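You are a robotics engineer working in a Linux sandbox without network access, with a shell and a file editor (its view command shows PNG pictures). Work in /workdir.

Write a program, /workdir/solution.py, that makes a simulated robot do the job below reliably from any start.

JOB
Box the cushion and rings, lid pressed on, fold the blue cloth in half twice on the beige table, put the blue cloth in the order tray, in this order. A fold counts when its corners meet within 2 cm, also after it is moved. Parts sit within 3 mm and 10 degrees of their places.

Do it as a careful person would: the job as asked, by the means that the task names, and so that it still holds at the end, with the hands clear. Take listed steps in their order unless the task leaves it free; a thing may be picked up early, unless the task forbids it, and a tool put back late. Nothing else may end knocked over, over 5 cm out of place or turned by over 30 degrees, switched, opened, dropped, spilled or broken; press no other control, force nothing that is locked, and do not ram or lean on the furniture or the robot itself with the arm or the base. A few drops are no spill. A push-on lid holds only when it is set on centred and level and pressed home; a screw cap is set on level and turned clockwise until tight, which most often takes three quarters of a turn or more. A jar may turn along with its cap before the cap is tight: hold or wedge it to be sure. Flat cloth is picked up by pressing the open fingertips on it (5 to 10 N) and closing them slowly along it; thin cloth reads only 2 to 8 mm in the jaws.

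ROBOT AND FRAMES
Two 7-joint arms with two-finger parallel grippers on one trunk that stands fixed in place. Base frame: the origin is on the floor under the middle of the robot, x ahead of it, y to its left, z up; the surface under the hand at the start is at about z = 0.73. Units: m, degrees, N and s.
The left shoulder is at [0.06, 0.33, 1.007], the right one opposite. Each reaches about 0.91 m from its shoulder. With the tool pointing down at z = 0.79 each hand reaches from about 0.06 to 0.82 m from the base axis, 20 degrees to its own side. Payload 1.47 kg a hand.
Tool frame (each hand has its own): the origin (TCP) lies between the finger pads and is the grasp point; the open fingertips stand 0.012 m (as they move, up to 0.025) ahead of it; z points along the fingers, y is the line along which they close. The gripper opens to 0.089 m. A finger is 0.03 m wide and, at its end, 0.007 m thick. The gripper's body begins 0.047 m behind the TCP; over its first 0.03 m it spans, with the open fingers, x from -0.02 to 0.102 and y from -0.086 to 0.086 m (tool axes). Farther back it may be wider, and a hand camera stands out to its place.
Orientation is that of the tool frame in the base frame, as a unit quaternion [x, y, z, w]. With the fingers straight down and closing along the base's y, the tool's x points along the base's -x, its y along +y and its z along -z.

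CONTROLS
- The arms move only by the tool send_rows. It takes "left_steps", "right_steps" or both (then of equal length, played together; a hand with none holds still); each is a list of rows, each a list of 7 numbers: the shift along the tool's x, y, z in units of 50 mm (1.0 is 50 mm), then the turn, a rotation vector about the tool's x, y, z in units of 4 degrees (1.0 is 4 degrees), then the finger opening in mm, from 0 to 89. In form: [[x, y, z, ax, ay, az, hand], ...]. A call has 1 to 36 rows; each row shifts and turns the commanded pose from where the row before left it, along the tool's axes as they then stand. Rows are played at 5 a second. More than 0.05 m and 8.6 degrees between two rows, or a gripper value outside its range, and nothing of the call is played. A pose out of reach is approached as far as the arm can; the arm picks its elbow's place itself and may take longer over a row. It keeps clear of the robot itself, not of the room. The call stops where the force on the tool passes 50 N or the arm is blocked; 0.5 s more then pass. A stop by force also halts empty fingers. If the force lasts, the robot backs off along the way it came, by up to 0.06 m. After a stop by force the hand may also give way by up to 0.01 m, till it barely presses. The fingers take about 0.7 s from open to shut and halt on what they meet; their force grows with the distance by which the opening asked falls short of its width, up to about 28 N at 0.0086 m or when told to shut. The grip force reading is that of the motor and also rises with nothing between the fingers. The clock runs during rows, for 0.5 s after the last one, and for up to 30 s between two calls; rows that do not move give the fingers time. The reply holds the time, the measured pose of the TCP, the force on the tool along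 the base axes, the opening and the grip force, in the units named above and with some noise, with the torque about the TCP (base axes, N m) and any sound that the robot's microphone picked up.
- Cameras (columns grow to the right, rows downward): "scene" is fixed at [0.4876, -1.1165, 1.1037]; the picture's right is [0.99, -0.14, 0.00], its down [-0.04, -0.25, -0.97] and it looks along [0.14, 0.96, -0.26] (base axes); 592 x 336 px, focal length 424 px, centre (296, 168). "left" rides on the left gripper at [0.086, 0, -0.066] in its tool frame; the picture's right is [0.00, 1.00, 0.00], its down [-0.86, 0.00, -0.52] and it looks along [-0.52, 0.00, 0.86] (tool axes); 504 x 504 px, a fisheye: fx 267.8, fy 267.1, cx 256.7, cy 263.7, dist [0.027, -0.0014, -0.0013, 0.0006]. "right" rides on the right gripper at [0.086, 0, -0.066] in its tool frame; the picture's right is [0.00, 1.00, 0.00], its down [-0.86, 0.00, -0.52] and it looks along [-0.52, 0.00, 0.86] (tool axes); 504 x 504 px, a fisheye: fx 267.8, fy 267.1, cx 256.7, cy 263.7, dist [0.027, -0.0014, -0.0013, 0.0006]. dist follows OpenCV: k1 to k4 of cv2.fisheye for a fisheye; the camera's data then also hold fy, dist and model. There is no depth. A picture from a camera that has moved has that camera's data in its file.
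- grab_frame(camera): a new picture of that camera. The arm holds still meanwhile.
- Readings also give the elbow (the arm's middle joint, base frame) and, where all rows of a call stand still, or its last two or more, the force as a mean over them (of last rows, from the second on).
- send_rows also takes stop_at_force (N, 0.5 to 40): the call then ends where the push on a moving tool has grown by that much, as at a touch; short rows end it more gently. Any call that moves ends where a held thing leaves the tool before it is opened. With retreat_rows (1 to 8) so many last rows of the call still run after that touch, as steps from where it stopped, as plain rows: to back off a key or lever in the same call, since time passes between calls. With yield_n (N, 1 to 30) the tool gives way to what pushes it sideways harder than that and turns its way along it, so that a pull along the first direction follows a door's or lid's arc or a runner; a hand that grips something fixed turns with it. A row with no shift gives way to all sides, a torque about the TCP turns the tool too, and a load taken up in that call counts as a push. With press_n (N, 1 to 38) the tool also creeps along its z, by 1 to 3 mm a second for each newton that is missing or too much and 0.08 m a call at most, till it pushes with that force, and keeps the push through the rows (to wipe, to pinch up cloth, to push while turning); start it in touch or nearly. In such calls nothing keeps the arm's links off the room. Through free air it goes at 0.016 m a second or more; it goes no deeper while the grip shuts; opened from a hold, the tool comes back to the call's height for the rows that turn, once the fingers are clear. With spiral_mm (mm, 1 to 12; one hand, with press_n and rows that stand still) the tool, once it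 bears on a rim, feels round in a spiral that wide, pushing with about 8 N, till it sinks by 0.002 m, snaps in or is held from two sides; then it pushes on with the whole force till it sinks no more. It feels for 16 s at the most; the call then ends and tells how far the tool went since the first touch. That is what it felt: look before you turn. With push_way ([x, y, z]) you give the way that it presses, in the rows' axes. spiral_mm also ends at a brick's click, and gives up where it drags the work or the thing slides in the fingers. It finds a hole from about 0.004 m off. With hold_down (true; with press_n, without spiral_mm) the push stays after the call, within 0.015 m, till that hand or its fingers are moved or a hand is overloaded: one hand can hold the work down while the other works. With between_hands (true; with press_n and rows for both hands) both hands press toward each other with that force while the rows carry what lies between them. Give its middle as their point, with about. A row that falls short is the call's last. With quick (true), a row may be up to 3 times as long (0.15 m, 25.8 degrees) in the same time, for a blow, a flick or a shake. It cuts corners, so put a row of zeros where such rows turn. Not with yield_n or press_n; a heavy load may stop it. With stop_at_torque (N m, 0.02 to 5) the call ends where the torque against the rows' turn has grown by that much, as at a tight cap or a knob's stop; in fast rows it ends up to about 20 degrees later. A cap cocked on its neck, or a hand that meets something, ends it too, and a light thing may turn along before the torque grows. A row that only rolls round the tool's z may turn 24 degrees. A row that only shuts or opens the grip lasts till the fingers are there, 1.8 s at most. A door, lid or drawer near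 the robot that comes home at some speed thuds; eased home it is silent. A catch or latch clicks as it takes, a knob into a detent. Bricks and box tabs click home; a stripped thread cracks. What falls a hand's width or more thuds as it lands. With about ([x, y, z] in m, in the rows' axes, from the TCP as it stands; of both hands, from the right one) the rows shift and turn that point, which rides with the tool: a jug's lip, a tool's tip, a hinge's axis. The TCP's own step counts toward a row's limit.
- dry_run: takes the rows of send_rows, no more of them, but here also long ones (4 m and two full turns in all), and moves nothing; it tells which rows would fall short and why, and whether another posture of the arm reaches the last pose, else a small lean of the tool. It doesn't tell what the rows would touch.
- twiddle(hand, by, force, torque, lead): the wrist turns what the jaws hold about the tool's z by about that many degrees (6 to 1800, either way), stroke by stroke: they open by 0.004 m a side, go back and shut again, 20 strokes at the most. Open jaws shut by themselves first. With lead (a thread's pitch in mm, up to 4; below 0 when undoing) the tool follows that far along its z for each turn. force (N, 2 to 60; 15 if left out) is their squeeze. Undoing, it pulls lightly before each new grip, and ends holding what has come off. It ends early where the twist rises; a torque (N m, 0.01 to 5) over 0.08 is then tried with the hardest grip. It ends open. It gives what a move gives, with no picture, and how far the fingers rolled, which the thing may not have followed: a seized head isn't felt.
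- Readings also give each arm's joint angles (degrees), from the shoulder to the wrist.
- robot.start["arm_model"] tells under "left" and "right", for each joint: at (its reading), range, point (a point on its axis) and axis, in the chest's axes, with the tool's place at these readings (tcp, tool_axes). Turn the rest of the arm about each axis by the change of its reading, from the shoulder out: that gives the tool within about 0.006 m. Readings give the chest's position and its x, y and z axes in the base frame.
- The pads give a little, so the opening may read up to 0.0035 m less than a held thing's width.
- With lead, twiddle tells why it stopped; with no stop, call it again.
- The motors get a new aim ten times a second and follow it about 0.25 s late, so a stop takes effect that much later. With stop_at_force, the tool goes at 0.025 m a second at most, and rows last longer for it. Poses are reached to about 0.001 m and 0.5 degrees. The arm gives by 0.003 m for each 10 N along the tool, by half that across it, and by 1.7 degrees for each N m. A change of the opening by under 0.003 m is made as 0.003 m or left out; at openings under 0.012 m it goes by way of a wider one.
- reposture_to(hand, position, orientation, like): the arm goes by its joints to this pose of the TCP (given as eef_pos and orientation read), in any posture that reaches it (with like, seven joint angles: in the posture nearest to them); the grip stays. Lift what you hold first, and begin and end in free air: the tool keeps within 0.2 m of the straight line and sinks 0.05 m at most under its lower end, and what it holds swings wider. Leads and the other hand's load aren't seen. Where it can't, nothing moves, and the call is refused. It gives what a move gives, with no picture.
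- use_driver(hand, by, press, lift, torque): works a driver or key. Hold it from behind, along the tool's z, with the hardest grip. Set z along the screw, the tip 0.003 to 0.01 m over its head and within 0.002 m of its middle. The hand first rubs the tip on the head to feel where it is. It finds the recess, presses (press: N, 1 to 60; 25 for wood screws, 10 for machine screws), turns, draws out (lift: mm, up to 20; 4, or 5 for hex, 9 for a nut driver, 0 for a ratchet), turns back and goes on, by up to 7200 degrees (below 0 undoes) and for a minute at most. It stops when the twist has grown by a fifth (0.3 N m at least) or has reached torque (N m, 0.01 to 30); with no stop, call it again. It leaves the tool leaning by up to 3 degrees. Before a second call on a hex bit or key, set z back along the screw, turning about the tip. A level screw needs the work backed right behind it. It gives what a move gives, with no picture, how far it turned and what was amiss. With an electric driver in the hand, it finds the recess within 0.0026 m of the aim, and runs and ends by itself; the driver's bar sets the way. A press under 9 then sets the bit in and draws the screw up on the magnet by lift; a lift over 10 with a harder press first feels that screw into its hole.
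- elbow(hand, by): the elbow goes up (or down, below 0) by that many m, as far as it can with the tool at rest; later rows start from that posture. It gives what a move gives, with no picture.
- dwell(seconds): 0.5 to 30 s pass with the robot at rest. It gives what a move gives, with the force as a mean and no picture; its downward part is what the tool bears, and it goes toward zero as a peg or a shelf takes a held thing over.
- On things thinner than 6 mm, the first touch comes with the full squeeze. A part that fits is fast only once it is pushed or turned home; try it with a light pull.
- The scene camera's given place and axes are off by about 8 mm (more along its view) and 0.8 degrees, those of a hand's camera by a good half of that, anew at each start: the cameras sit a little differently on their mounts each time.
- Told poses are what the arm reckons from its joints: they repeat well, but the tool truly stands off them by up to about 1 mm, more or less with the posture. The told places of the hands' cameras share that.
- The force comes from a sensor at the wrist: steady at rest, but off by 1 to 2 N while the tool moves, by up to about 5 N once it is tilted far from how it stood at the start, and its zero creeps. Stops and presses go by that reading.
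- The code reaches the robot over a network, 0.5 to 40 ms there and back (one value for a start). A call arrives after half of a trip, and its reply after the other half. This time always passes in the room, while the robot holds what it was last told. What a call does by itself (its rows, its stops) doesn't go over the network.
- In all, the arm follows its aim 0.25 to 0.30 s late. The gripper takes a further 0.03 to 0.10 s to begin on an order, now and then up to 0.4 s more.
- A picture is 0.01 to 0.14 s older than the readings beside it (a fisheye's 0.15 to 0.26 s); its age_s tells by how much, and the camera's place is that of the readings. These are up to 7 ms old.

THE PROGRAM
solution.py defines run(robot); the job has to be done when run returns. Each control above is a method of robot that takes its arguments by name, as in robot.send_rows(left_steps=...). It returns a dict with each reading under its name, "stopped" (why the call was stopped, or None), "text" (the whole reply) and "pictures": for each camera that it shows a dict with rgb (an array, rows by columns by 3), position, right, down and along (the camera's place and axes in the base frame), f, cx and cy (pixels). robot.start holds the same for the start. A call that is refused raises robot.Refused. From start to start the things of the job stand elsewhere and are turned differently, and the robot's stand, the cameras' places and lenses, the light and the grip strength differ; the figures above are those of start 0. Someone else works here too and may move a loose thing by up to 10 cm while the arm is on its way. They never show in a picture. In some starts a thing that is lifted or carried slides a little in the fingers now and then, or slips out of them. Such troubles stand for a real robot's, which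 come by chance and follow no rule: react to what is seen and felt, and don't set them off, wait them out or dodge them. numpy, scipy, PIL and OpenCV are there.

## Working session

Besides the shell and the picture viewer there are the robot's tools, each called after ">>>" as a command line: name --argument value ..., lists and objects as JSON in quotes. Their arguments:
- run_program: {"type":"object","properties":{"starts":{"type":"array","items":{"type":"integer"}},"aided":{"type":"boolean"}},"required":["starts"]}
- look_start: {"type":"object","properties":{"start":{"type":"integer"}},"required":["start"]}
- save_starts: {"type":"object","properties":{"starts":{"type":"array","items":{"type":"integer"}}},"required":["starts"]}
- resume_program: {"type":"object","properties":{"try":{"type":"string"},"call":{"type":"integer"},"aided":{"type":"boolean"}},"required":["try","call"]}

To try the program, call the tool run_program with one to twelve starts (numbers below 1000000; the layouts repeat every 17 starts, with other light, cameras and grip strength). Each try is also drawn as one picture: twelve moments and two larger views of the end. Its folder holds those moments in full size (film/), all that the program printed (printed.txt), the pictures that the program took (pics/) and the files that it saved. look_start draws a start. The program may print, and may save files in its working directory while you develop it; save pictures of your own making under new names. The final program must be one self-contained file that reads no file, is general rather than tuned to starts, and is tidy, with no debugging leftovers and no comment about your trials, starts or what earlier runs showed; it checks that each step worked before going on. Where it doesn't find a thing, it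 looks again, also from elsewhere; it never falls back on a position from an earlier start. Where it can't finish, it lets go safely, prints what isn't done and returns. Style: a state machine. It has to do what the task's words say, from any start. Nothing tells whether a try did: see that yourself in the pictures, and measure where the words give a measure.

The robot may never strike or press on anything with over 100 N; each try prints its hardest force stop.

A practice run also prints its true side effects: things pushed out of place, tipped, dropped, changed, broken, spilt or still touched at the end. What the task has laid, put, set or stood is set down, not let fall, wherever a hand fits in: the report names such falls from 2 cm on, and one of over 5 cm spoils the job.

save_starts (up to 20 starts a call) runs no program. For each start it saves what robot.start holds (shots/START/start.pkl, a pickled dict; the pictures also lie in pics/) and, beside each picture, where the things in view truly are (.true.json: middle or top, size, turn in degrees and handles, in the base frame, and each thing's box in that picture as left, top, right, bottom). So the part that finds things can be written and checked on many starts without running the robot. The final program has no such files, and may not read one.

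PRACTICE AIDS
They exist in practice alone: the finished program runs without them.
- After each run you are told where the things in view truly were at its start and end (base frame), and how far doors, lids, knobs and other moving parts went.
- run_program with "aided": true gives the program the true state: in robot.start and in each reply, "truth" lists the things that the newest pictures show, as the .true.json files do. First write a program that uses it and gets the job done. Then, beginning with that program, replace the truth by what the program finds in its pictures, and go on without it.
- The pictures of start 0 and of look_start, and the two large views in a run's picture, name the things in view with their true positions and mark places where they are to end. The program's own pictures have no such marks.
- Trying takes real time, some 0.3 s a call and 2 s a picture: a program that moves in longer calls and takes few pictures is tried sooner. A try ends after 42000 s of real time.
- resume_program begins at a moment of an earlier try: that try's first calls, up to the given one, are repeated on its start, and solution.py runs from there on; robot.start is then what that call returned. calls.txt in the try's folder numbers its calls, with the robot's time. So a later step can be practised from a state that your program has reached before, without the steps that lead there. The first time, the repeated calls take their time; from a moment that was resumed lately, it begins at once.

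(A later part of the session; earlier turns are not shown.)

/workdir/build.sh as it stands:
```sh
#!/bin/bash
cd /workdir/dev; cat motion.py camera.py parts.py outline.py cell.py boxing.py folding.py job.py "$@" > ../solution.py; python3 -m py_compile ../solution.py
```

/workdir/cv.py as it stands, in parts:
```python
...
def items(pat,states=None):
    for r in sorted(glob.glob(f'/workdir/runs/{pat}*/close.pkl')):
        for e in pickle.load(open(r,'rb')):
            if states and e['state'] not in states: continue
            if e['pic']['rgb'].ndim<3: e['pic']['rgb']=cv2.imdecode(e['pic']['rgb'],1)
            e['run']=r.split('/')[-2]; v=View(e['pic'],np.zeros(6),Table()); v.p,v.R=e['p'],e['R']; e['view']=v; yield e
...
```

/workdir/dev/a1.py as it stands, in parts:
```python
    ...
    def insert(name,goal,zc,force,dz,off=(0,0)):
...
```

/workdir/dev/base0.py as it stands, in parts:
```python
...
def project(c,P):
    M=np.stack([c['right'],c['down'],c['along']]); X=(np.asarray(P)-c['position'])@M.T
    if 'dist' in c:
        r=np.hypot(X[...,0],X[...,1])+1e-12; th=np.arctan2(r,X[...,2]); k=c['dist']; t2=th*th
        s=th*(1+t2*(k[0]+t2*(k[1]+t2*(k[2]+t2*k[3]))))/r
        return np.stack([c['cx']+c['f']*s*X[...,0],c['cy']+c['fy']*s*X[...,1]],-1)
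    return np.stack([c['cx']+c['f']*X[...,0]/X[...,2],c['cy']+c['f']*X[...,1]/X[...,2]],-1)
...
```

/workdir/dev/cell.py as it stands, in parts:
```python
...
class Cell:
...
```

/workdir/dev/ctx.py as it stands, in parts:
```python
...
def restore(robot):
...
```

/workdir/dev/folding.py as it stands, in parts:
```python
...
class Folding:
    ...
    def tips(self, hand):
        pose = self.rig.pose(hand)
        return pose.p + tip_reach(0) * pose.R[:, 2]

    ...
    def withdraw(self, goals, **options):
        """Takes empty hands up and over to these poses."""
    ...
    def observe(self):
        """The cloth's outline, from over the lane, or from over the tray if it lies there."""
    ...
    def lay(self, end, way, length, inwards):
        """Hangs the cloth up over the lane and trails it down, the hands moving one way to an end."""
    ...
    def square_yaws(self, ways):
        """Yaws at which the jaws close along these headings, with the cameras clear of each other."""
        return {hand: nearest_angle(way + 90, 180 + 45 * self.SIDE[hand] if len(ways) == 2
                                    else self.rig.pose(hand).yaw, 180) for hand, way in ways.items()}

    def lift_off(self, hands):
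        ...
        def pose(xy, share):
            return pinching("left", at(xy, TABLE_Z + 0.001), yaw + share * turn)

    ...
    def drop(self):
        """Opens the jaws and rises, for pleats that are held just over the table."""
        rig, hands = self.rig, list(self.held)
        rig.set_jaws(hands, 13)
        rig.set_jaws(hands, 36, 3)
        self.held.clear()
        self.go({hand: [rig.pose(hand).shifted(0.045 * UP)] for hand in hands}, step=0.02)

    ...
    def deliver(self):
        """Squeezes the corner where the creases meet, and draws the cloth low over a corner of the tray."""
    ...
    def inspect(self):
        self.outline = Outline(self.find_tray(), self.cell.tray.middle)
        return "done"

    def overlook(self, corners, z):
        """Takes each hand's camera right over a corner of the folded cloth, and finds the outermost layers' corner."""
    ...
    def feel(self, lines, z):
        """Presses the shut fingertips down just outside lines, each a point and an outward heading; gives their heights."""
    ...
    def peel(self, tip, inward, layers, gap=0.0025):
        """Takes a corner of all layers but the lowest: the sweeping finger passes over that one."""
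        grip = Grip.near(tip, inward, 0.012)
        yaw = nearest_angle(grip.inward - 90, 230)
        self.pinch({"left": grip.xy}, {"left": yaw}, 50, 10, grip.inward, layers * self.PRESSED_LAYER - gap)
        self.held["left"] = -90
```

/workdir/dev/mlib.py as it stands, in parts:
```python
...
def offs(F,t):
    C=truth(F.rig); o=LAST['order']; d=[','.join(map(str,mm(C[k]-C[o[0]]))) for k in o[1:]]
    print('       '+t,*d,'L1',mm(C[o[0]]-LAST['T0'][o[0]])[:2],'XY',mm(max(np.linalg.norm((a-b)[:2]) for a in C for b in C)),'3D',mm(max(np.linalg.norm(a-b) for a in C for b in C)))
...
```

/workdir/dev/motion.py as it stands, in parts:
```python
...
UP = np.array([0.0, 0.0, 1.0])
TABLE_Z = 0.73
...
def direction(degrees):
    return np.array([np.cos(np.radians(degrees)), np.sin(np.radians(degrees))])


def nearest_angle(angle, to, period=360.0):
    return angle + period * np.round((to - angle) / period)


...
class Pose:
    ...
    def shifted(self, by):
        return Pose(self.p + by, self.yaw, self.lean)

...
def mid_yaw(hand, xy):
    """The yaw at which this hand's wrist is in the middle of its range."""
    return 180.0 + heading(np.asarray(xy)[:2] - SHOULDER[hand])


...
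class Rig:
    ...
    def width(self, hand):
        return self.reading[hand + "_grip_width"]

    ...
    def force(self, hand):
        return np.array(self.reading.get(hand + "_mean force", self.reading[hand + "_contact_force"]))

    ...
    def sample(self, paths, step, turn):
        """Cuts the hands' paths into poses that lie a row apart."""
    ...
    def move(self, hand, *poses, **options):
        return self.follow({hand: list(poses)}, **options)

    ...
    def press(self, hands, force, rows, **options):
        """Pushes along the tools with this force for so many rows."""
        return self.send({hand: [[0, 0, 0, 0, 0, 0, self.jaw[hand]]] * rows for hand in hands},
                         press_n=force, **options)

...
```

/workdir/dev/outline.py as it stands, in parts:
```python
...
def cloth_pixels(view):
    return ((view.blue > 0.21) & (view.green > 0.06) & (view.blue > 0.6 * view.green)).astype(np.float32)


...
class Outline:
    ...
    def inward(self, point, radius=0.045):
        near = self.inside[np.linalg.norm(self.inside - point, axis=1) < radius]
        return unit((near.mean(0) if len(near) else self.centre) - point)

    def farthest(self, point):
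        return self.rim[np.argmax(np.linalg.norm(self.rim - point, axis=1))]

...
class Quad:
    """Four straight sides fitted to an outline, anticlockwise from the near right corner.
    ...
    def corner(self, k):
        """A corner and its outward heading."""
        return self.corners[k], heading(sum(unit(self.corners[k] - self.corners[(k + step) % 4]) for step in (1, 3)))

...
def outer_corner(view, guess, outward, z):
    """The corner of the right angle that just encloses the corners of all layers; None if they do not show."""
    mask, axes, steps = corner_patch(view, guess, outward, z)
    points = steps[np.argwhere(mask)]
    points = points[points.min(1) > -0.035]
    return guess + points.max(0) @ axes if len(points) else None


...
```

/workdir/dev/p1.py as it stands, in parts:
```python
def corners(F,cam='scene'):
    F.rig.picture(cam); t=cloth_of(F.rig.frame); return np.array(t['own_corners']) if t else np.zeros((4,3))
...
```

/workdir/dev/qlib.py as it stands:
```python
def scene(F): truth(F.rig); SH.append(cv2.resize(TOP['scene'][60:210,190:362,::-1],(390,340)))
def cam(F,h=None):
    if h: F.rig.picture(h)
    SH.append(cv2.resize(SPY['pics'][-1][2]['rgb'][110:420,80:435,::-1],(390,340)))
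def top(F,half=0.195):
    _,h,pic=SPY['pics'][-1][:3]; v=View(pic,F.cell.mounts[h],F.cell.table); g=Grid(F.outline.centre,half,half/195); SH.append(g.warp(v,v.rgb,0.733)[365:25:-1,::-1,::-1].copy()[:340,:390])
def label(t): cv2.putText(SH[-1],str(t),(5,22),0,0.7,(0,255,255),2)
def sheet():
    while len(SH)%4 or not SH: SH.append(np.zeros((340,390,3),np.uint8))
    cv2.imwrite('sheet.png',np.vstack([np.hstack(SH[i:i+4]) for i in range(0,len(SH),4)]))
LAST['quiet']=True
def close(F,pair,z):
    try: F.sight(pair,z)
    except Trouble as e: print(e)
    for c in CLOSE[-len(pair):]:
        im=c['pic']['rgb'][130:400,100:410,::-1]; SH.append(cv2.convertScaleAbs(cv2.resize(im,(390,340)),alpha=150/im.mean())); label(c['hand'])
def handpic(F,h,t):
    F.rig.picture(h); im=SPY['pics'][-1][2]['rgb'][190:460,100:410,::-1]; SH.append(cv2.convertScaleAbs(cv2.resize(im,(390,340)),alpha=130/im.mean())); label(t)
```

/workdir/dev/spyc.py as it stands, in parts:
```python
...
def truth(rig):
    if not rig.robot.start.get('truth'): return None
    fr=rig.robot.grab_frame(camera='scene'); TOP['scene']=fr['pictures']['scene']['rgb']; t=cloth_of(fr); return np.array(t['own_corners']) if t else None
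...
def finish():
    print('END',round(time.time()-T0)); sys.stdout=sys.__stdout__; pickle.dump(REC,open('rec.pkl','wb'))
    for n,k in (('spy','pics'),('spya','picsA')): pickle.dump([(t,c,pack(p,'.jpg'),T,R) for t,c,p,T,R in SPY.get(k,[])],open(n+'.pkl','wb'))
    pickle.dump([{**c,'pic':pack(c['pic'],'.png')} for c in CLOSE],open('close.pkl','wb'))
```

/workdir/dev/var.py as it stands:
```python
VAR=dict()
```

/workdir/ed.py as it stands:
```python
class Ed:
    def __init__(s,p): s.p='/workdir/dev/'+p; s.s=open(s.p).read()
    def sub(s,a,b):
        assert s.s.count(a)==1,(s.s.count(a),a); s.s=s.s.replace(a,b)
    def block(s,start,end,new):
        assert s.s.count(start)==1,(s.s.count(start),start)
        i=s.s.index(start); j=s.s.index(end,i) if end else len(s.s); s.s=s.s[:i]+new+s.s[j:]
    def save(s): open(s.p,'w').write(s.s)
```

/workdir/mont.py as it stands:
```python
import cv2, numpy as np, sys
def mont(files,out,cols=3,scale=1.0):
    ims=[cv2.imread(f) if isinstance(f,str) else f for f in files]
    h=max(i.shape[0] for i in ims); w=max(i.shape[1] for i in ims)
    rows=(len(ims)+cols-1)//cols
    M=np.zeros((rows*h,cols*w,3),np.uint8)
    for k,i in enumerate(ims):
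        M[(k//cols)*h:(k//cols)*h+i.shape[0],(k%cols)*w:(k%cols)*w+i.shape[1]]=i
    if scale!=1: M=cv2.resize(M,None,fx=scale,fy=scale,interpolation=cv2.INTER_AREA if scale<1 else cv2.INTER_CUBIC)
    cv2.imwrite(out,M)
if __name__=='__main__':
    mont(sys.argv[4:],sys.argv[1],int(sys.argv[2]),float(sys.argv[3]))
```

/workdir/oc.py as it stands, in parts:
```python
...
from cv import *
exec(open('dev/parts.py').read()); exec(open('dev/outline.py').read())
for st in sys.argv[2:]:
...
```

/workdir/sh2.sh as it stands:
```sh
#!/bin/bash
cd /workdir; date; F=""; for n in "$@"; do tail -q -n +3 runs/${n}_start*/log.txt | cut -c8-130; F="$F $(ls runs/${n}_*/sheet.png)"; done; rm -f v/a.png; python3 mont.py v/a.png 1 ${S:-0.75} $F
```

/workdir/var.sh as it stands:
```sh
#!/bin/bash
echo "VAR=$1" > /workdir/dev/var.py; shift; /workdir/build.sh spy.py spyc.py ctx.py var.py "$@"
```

```bash
cd /workdir; cat runs/123_start92/log.txt | cut -c1-200
```

```text
CTX ([-0.0022260730224494883, -0.00027272096807131127, -0.008413310309858495, 0.002119247283279082, 0.0021530531825327544, 0.002332986019362056], [220.0, 211.0, 189.0], [0.24230000000000007, -0.410299
lane [0.33  0.128] tray [0.443 0.496] [0.12 0.12] 74.9
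 583.1 observe top1 cover 0.29 true [27, 6, 17, 7] quad [160, 164, 157, 169] flaw 15
       start -1,4,6 -11,15,14 -8,19,17 L1 [0, 0] XY 21 3D 27
 586.1   delive before   -1,4,6 -11,15,14 -8,19,17 XY 21 3D 27
 609.9   delive pinched  -1,4,5 -7,17,17 -3,19,18 XY 19 3D 26
 609.9 pinch l 5.5mm 5N
 621.9   delive dropped  -6,5,7 -18,15,15 -16,18,17 XY 24 3D 30
       delivered -8,2,7 -23,6,15 -22,10,17 L1 [141, 394] XY 24 3D 30
 621.9   delive final    -6,5,7 -18,15,15 -16,18,17 XY 24 3D 30
 628.8 inspect top2 cover 0.28 true [30, 5, 17, 11] quad [186, 167, 154, 130] flaw 11 in tray -0.018
   stairs -45 ref 6.1 [np.float64(0.9), np.float64(0.9), np.float64(1.1), np.float64(1.1)] true [4, 0, 2, 4] after [5, -4, 3, 4] 653.5
   stairs 0 ref 6.1 [np.float64(-1.2), np.float64(-1.0), np.float64(-0.4), np.float64(0.8)] true [20, 16, 7, 2] after [20, 14, 5, 1] 669.2
   stairs 45 ref 6.1 [np.float64(-0.8), np.float64(-0.8), np.float64(-0.3), np.float64(0.9)] true [24, 23, 8, 0] after [21, 22, 3, -4] 685.0
       felt -7,2,5 -27,3,0 -23,10,1 L1 [145, 394] XY 27 3D 27
       touch w46.5 G1 z7.0 cant-6.4 Fy-0.1 Fz-2.3 arm-25
       level w46.5 G1 z7.0 cant-6.4 Fy0.1 Fz-3.0 arm-18
       closed w28.8 G1 z6.4 cant-9.2 Fy-1.1 Fz-4.1 arm-9
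       nudged -3,1,9 -21,1,12 -17,8,12 L1 [156, 393] XY 21 3D 24
       touch w45.5 G1 z6.9 cant-6.7 Fy0.4 Fz-2.5 arm25
       level w45.5 G1 z6.9 cant-6.7 Fy0.4 Fz-2.9 arm15
       closed w29.3 G0 z6.6 cant-9.3 Fy-0.5 Fz-2.7 arm39
       nudged -4,1,7 -23,0,10 -25,2,12 L1 [154, 390] XY 25 3D 28
   stairs -45 ref 5.9 [np.float64(0.7), np.float64(1.2)] true [1, 0, 9, 10] after [1, -1, 10, 11] 725.9
   stairs 0 ref 5.9 [np.float64(-1.6), np.float64(-1.1)] true [18, 16, 10, 8] after [18, 14, 8, 6] 736.4
   stairs 45 ref 5.9 [np.float64(-0.6), np.float64(-0.7)] true [25, 22, 5, 1] after [22, 20, 2, -2] 744.8
       felt -5,-1,1 -25,-2,10 -26,1,11 L1 [158, 391] XY 26 3D 28
 764.9 pinch l 0.0mm 23N l@[482, 396] lean 8 cant 8
TROUBLE the cloth is not between the fingers
END 687
```

View /workdir/runs/123_start92/sheet.png

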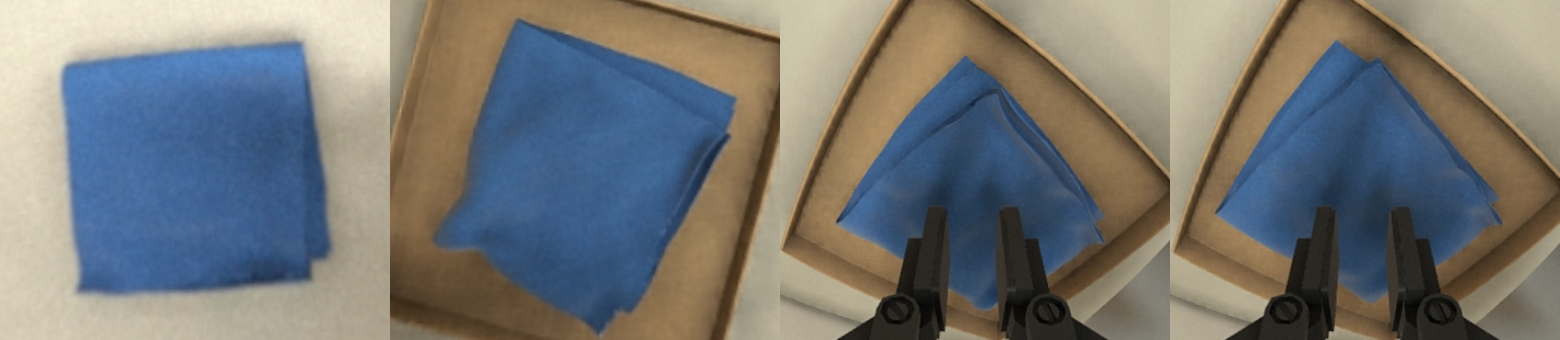

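```bash
cd /workdir && cat > dev/q33.py <<'EOF'
def line(F,h,k,z,ts):
    xy,out=k; rig=F.rig
    for t in ts:
        a=F.feel({h:(xy-t/1000*direction(out),out)},z)[h]; s=f"{(a-TABLE_Z)*1000:.1f}/{rig.force(h)[2]:.1f}"
        for f in (5,3): rig.press([h],f,5); s+=f" {(F.tips(h)[2]-TABLE_Z)*1000:.1f}/{rig.force(h)[2]:.1f}"
        p=rig.pose(h); rig.move(h,p.shifted(0.006*UP)); rig.move(h,p.shifted(-0.004*UP),step=0.002,stop_at_force=2); s+=f" slow {(F.tips(h)[2]-TABLE_Z)*1000:.1f}/{rig.force(h)[2]:.1f}"
        rig.press([h],4,5); s+=f" {(F.tips(h)[2]-TABLE_Z)*1000:.1f}/{rig.force(h)[2]:.1f}"
        print('   t',t,s,'lean',np.round(np.degrees(p.lean),1),'w',rig.width(h))
def run(robot):
    job=restore(robot); F=job.folding; rig=F.rig; h='left'
    try:
        F.outline=F.observe(); LAST['order']=[3,2,1,0]; LAST['T0']=truth(rig); k=Quad(F.outline).corner(0)
        F.overlook({'right':k},TABLE_Z+0.005); line(F,'right',k,TABLE_Z+0.005,(100,60,30,-8))
        F.deliver(); offs(F,'delivered'); F.inspect(); Q=Quad(F.outline); k=Q.corner(np.argmax(Q.corners@direction(F.open_way)))
        xy=F.overlook({h:k},TABLE_Z+0.009)[h]; line(F,h,(xy,k[1]),TABLE_Z+0.009,(100,80,60,45,30,0,100))
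    except Trouble as e: print('TROUBLE',e)
    finally: sheet(); finish()
EOF
./var.sh "dict()" qlib.py mlib.py q33.py
```

```text
(no output)
```

>>> resume_program --try "105_start92" --call 373 --aided true

```text
start 92: the program ran to its end; ended at 590 s after 7 calls; force stops 0; side effects: none; picture: runs/124_start92/film.png
truly, at the start (base frame, m): ring box middle [0.479, -0.032, 0.738], turned 5.0 degrees; ring cushion middle [0.529, -0.284, 0.747], turned -161.0 degrees; copper ring middle [0.385, -0.2, 0.75], turned -110.0 degrees; copper ring middle [0.526, -0.119, 0.741], turned -130.0 degrees; copper ring middle [0.311, -0.214, 0.75], turned 80.0 degrees; ring box lid middle [0.51, -0.215, 0.751], turned 177.0 degrees; blue cloth middle [0.482, 0.215, 0.746], its own corners [[0.531, 0.117, 0.731], [0.491, 0.215, 0.731], [0.406, 0.355, 0.731], [0.553, 0.213, 0.731]], 26% lying open; beige table top [0.646, 0.152, 0.73], turned 90.0 degrees; order tray top [0.44, 0.492, 0.734], turned -105.0 degrees; grey work board middle [0.38, -0.213, 0.737], turned -84.0 degrees; order tray middle [0.44, 0.492, 0.744], turned -105.0 degrees
truly, at the end (base frame, m): ring box middle [0.692, -0.252, 0.738], turned -2.0 degrees; ring box lid middle [0.692, -0.252, 0.762], turned 178.0 degrees; blue cloth middle [0.405, 0.084, 0.735], its own corners [[0.339, 0.013, 0.748], [0.336, 0.009, 0.745], [0.346, -0.002, 0.737], [0.347, -0.006, 0.731]], 26% lying open; beige table top [0.646, 0.152, 0.73], turned 90.0 degrees; order tray top [0.44, 0.492, 0.734], turned -105.0 degrees; grey work board middle [0.38, -0.213, 0.737], turned -84.0 degrees; order tray middle [0.44, 0.492, 0.744], turned -105.0 degrees
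```

```bash
cd /workdir; tail -n +3 runs/124_start92/log.txt | cut -c1-200
```

```text
 583.1 observe top1 cover 0.29 true [27, 6, 17, 7] quad [159, 163, 158, 171] flaw 15
 590.3 send {'right hand out of reach, approached as far as the arm can': 'row 10 (row 10: joint 7 at its end (1 is at the shoulder); short by 0.002 m and 7.0 degrees)'} 
TROUBLE a hand cannot reach its place
END 9
```

```bash
cd /workdir && python3 - <<'EOF'
from ed import Ed
e=Ed('folding.py')
e.sub('''        return {hand: nearest_angle(way + 90, 180 + 45 * self.SIDE[hand] if len(ways) == 2
                                    else self.rig.pose(hand).yaw, 180) for hand, way in ways.items()}
''','''        def handy(hand):
            now = self.rig.pose(hand)
            return np.clip(now.yaw, mid_yaw(hand, now.p) - 60, mid_yaw(hand, now.p) + 60)

        return {hand: nearest_angle(way + 90, 180 + 45 * self.SIDE[hand] if len(ways) == 2 else handy(hand), 180)
                for hand, way in ways.items()}
''')
e.save()
EOF
./var.sh "dict()" qlib.py mlib.py q33.py
```

```text
(no output)
```

>>> resume_program --try "105_start92" --call 373 --aided true

```text
start 92: the program ran to its end; ended at 763 s after 109 calls; force stops 0; side effects: care cloth is still touched; picture: runs/125_start92/film.png
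truly, at the start (base frame, m): ring box middle [0.479, -0.032, 0.738], turned 5.0 degrees; ring cushion middle [0.529, -0.284, 0.747], turned -161.0 degrees; copper ring middle [0.385, -0.2, 0.75], turned -110.0 degrees; copper ring middle [0.526, -0.119, 0.741], turned -130.0 degrees; copper ring middle [0.311, -0.214, 0.75], turned 80.0 degrees; ring box lid middle [0.51, -0.215, 0.751], turned 177.0 degrees; blue cloth middle [0.482, 0.215, 0.746], its own corners [[0.531, 0.117, 0.731], [0.491, 0.215, 0.731], [0.406, 0.355, 0.731], [0.553, 0.213, 0.731]], 26% lying open; beige table top [0.646, 0.152, 0.73], turned 90.0 degrees; order tray top [0.44, 0.492, 0.734], turned -105.0 degrees; grey work board middle [0.38, -0.213, 0.737], turned -84.0 degrees; order tray middle [0.44, 0.492, 0.744], turned -105.0 degrees
truly, at the end (base frame, m): ring box middle [0.692, -0.252, 0.738], turned -2.0 degrees; ring box lid middle [0.692, -0.252, 0.762], turned 178.0 degrees; blue cloth middle [0.43, 0.49, 0.742], its own corners [[0.451, 0.392, 0.745], [0.449, 0.389, 0.745], [0.469, 0.392, 0.741], [0.469, 0.392, 0.735]], 25% lying open; beige table top [0.646, 0.152, 0.73], turned 90.0 degrees; order tray top [0.441, 0.49, 0.734], turned -105.0 degrees; order tray middle [0.441, 0.49, 0.744], turned -105.0 degrees; grey work board middle [0.38, -0.213, 0.737], turned -84.0 degrees
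```

```bash
cd /workdir; tail -n +3 runs/125_start92/log.txt | cut -c1-200
```

```text
 583.1 observe top1 cover 0.29 true [27, 6, 17, 7] quad [160, 164, 157, 169] flaw 15
   t 100 2.3/2.6 2.3/5.3 2.4/3.6 slow 3.3/1.3 2.9/2.9 lean [ 0.2 -0.2  0. ] w 0.0
   t 60 3.7/3.6 3.7/5.1 3.9/3.5 slow 4.3/1.5 3.7/3.0 lean [ 0.2 -0.2  0. ] w 0.0
   t 30 2.9/3.5 2.9/5.3 3.2/3.2 slow 3.7/1.6 3.2/3.4 lean [ 0.4  0.2 -0. ] w 0.0
   t -8 -0.8/2.6 -0.8/5.2 -0.8/3.1 slow -0.7/0.9 -0.7/3.9 lean [-0.1  0.   0. ] w 0.0
 641.5   delive before   -2,2,6 -16,14,9 -11,18,12 XY 21 3D 24
 664.2   delive pinched  -3,3,4 -14,16,15 -9,17,15 XY 21 3D 26
 664.2 pinch l 6.0mm 6N
 675.4   delive dropped  -2,1,5 -27,9,8 -25,11,9 XY 28 3D 29
       delivered -2,0,5 -28,-3,8 -27,0,9 L1 [121, 401] XY 28 3D 29
 675.4   delive final    -2,1,5 -27,9,8 -25,11,9 XY 28 3D 29
 682.4 inspect top2 cover 0.25 true [28, 3, 26, 5] quad [188, 166, 136, 125] flaw 25 in tray -0.006
   t 100 7.4/2.2 7.2/4.7 7.7/3.5 slow 8.6/1.7 7.3/3.0 lean [ 0.  -0.1  0. ] w 0.0
   t 80 6.9/3.0 6.9/4.9 7.2/3.5 slow 7.7/1.7 7.2/3.4 lean [ 0.  -0.1  0. ] w 0.0
   t 60 7.0/3.1 7.0/5.1 7.3/3.3 slow 7.4/1.8 6.9/3.5 lean [ 0.2 -0.3  0. ] w 0.0
   t 45 7.3/3.0 7.1/5.1 7.6/3.7 slow 8.1/2.0 7.4/3.4 lean [ 0.2  0.  -0. ] w 0.0
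   t 30 7.4/2.9 7.2/4.7 7.6/3.5 slow 7.9/1.7 7.4/3.5 lean [-0.3 -0.1  0. ] w 0.0
   t 0 2.8/2.4 2.8/5.2 2.8/3.3 slow 2.7/0.5 2.6/3.6 lean [-0.2  0.1  0. ] w 0.0
   t 100 7.6/2.5 7.6/4.8 8.0/3.6 slow 8.3/1.4 7.7/3.1 lean [ 0.3 -0.4  0. ] w 0.0
END 704
```

```bash
cd /workdir && sed -n 10,44p dev/spyc.py; sed -n 94,102p dev/spyc.py; sed -n 115,126p dev/spyc.py
```

```text
def _obs(s,rig,o,*a):
    _,cam,pic=SPY['pics'][-1][:3]
    v=View(pic,s.cell.mounts[cam],s.cell.table)
    TOP['c']=c=s.lane+(0.16,0) if cam=='right' else s.cell.tray.middle; g=Grid(c,0.26,0.001)
    im=g.warp(v,v.rgb,0.732)[20:500,:,::-1].copy(); TOP['im']=im; TOP['n']+=1
    if not o.found: tsave(); return 'not found'
    t=cloth_of(rig.frame); m=f'top{TOP["n"]} cover {o.cover:.2f}'; Q=Quad(o)
    if t:
        C=np.array(t['own_corners'])
        for i,q in enumerate(C): cv2.circle(im,tpx(q),2,(0,0,255),-1); cv2.putText(im,str(i),(tpx(q)[0]+4,tpx(q)[1]),0,0.6,(0,255,255),2)
        if Q.flaw<0.03: m+=f" true {mm(np.linalg.norm(C-np.roll(C,1,0),axis=1))}"
    if Q.flaw<0.03: m+=f" quad {mm(Q.sides)} flaw {Q.flaw*1000:.0f}"
    cv2.putText(im,f"{TOP['n']} f{s.folds}",(5,20),0,0.8,(0,255,255),2); tsave()
    return m
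spy(Folding,'observe',_obs)
REC=[]
def rec(rig,tag,show=True):
    st=LAST['state']
    if st=='flatten': st='deliver'
    if st not in ('first_fold','second_fold','deliver'): return
    C=truth(rig)
    if C is None: return
    if tag=='before' or 'pairs' not in LAST:
        LAST['C0']=C; o=np.argsort(C[:,0])
        if st=='first_fold': LAST['pairs']=list(zip(sorted(o[:2],key=lambda i:C[i,1]),sorted(o[2:],key=lambda i:C[i,1])))
        elif st=='deliver' and not LAST.get('order'): LAST['order']=list(np.argsort(C[:,2]))
        elif st=='second_fold':
            r=sorted(o[:2],key=lambda i:C[i,2]); LAST['order']=[r[0],r[1]]+sorted(o[2:],key=lambda i:(i-r[0])%2)
        if st!='first_fold': LAST['pairs']=[(LAST['order'][0],k) for k in LAST['order'][1:]]
    P=LAST['pairs']; Rz=turn_z(0 if tag in('before','pinched') else 90-LAST.get('yaw',90)) if st=='deliver' else np.eye(3)
    m=' '.join(','.join(map(str,mm(Rz@(C[b]-C[a])))) for a,b in P)
    if st!='deliver': m+=' slid '+' '.join(','.join(map(str,mm((C-LAST['C0'])[a,:2]))) for a in sorted({a for a,b in P}))
    if st!='first_fold' and (tag in('ironed','let_go') or st=='deliver'): m+=f" XY {mm(max(np.linalg.norm((a-b)[:2]) for a in C for b in C))} 3D {mm(max(np.linalg.norm(a-b) for a in C for b in C))}"
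    REC.append(dict(t=rig.reading['time'],state=st,tag=tag,C=C,pairs=P,tips={h:rig.pose(h).p+0.025*rig.pose(h).R[:,2] for h in SHOULDER}))
    if show: print(f"{rig.reading['time']:6.1f}   {st[:6]} {tag:8} {m}")
_cc=close_corner; CLOSE=[]
def close_corner(view,guess,outward,z):
    r=_cc(view,guess,outward,z); t,h,pic,T,_=SPY['pics'][-1]; c=cloth_of({'truth':T}); C=np.array(c['own_corners']) if c else None
    CLOSE.append(dict(t=t,hand=h,pic=pic,C=C,guess=guess,outward=outward,z=z,r=r,p=view.p,R=view.R,state=LAST['state']))
    if LAST.get('quiet'): return r
    if r is None: print(f'{t:6.1f} sight {h} none')
    elif C is not None: print(f'{t:6.1f} sight {h}',*[','.join(map(str,mm(r-q[:2]))) for q in C[np.argsort(C[:,2])] if np.linalg.norm(r-q[:2])<0.04])
    return r
_cal=Folding.calibrate
def insp(self):
    try:
        LAST['state']='deliver'; rec(self.rig,'final'); LAST['state']=''
        return _insp(self)
    finally: print(f"{self.rig.reading['time']:6.1f} inspect",_obs(self,self.rig,self.outline),f"in tray {self.cell.tray.distance(self.outline.rim).max():.3f}" if self.outline.found else '')
Folding.inspect=insp
def pack(pic,ext):
    return {**pic,'rgb':cv2.imencode(ext,pic['rgb'])[1]} if pic['rgb'].ndim==3 else pic
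def finish():
    print('END',round(time.time()-T0)); sys.stdout=sys.__stdout__; pickle.dump(REC,open('rec.pkl','wb'))
    for n,k in (('spy','pics'),('spya','picsA')): pickle.dump([(t,c,pack(p,'.jpg'),T,R) for t,c,p,T,R in SPY.get(k,[])],open(n+'.pkl','wb'))
    pickle.dump([{**c,'pic':pack(c['pic'],'.png')} for c in CLOSE],open('close.pkl','wb'))
```

```bash
cd /workdir && cat > sw.py <<'EOF'
import sys
from cv import *
exec(open('dev/parts.py').read()); exec(open('dev/outline.py').read())
rows=[];L=[]
for e in items('121',['strip0']):
    o=e['outward']; v=e['view']; c=outer_corner(v,e['guess'],o,e['z'])
    if c is None: continue
    n=direction(nearest_angle(o+45,270,90)); a=np.sqrt(2)*direction(o)-n
    C=np.array(e['C']); C=C[np.linalg.norm(C[:,:2]-e['guess'],axis=1)<0.12]; C=C[np.argsort(C[:,2])]
    S=np.arange(-0.2,0.03,0.0005); A=np.arange(-0.07,0.025,0.0005)
    P=v.project(np.insert(c+S[None,:,None]*n+A[:,None,None]*a,2,TABLE_Z+0.006,axis=2))
    m=v.sample(cloth_pixels(v),P)>0.5
    W=-S[np.argmax(m[70:110],axis=1)].mean()
    d=-(C[-1,:2]-C[0,:2])@n
    im=cv2.remap(np.ascontiguousarray(v.rgb[...,::-1]),P[...,0].astype('f4'),P[...,1].astype('f4'),cv2.INTER_CUBIC); im=cv2.convertScaleAbs(im,alpha=135/im.mean())
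    cv2.putText(im,'n%d W%d 2W-310=%d'%(d*1000,W*1000,2000*W-310),(5,20),0,0.7,(0,255,255),2); rows.append((d,im))
rows.sort(key=lambda r:r[0]); mont([r[1] for r in rows],'v/a.png',4,0.8)
EOF
python3 sw.py
```

```text
(no output)
```

View /workdir/v/a.png

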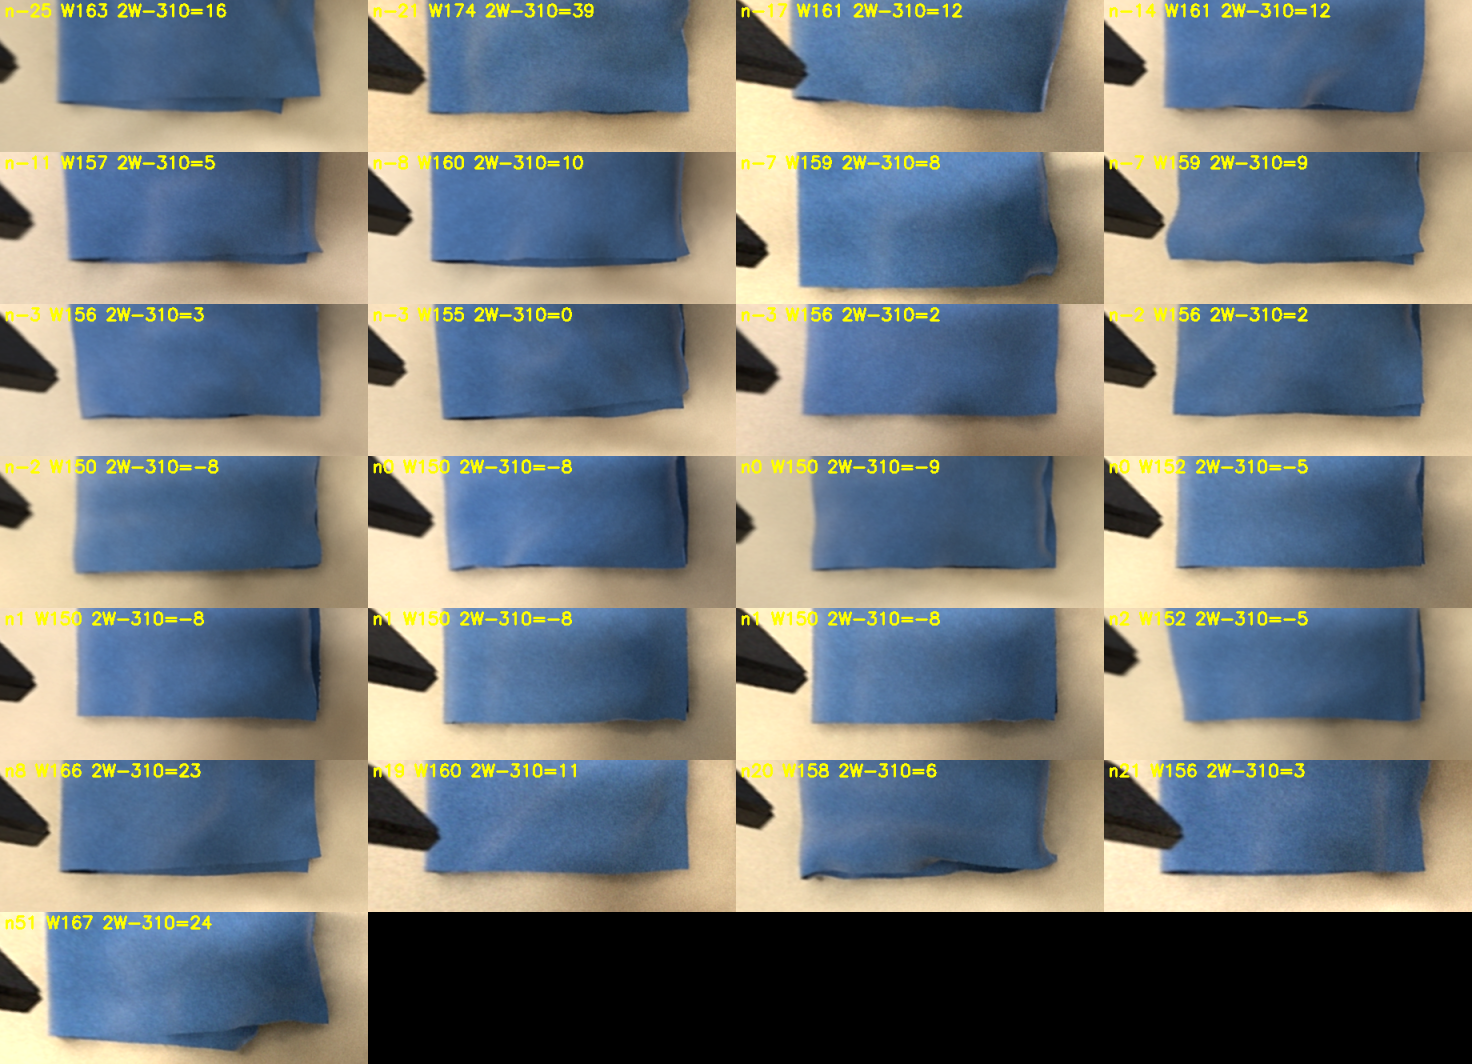

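```bash
cd /workdir && cat > dev/q34.py <<'EOF'
def run(robot):
    job=restore(robot); F=job.folding; rig=F.rig; h='left'
    try:
        F.outline=F.observe(); LAST['order']=[3,2,1,0]; LAST['T0']=truth(rig); tail=F.outline.rim[np.argmax(F.outline.rim@direction(225))]
        for layers in (4,2):
            F.withdraw({'right':Cell.PARK['right']})
            try: F.peel(tail,F.outline.inward(tail),layers)
            finally: handpic(F,h,'peeled'); offs(F,'peeled')
            F.lay(F.lane + (0.01, 0.13), 140, 0.385, {"left": -40}); F.outline=F.observe(); top(F,0.25); offs(F,'laid')
            tail=F.outline.farthest(F.tips(h)[:2]); print('tail',np.linalg.norm(tail-F.tips(h)[:2])); F.drop()
    except Trouble as e: print('TROUBLE',e)
    finally: sheet(); finish()
EOF
./var.sh "dict()" qlib.py mlib.py q34.py
```

```text
(no output)
```

>>> resume_program --try "105_start92" --call 373 --aided true

```text
start 92: the program ran to its end; ended at 624 s after 24 calls; force stops 0; side effects: none; picture: runs/126_start92/film.png
truly, at the start (base frame, m): ring box middle [0.479, -0.032, 0.738], turned 5.0 degrees; ring cushion middle [0.529, -0.284, 0.747], turned -161.0 degrees; copper ring middle [0.385, -0.2, 0.75], turned -110.0 degrees; copper ring middle [0.526, -0.119, 0.741], turned -130.0 degrees; copper ring middle [0.311, -0.214, 0.75], turned 80.0 degrees; ring box lid middle [0.51, -0.215, 0.751], turned 177.0 degrees; blue cloth middle [0.482, 0.215, 0.746], its own corners [[0.531, 0.117, 0.731], [0.491, 0.215, 0.731], [0.406, 0.355, 0.731], [0.553, 0.213, 0.731]], 26% lying open; beige table top [0.646, 0.152, 0.73], turned 90.0 degrees; order tray top [0.44, 0.492, 0.734], turned -105.0 degrees; grey work board middle [0.38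, -0.213, 0.737], turned -84.0 degrees; order tray middle [0.44, 0.492, 0.744], turned -105.0 degrees
truly, at the end (base frame, m): ring box middle [0.692, -0.252, 0.738], turned -2.0 degrees; ring box lid middle [0.692, -0.252, 0.762], turned 178.0 degrees; blue cloth middle [0.42, 0.203, 0.738], its own corners [[0.315, 0.259, 0.744], [0.316, 0.266, 0.742], [0.311, 0.26, 0.733], [0.397, 0.07, 0.732]], 34% lying open; beige table top [0.646, 0.152, 0.73], turned 90.0 degrees; order tray top [0.44, 0.492, 0.734], turned -105.0 degrees; grey work board middle [0.38, -0.213, 0.737], turned -84.0 degrees; order tray middle [0.44, 0.492, 0.744], turned -105.0 degrees
```

```bash
cd /workdir; tail -n +3 runs/126_start92/log.txt | cut -c1-200; S=0.8 ./sh2.sh 126 >/dev/null
```

```text
 583.1 observe top1 cover 0.29 true [27, 6, 17, 7] quad [160, 164, 157, 169] flaw 15
 596.9 pinch l 3.2mm 28N l@[338, 18] lean 8 cant 8
       peeled 13,21,20 6,30,29 8,29,29 L1 [6, 2] XY 31 3D 42
 611.1 observe top2 cover 0.35 true [190, 5, 15, 187] quad [173, 163, 162, 243] flaw 19
       laid -65,174,21 -58,182,31 -60,178,30 L1 [50, 76] XY 191 3D 194
tail 0.22421156199003786
 623.8 send {'left hand out of reach, approached as far as the arm can': 'row 19 (row 19: joint 7 at its end (1 is at the shoulder); short by 0.008 m and 6.0 degrees)'} 
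 623.8 pinch l 49.5mm 0N l@[443, 70] lean 0 cant -0
       peeled -86,190,1 -81,196,10 -82,189,12 L1 [50, 76] XY 212 3D 212
TROUBLE a hand cannot reach its place
END 146
```

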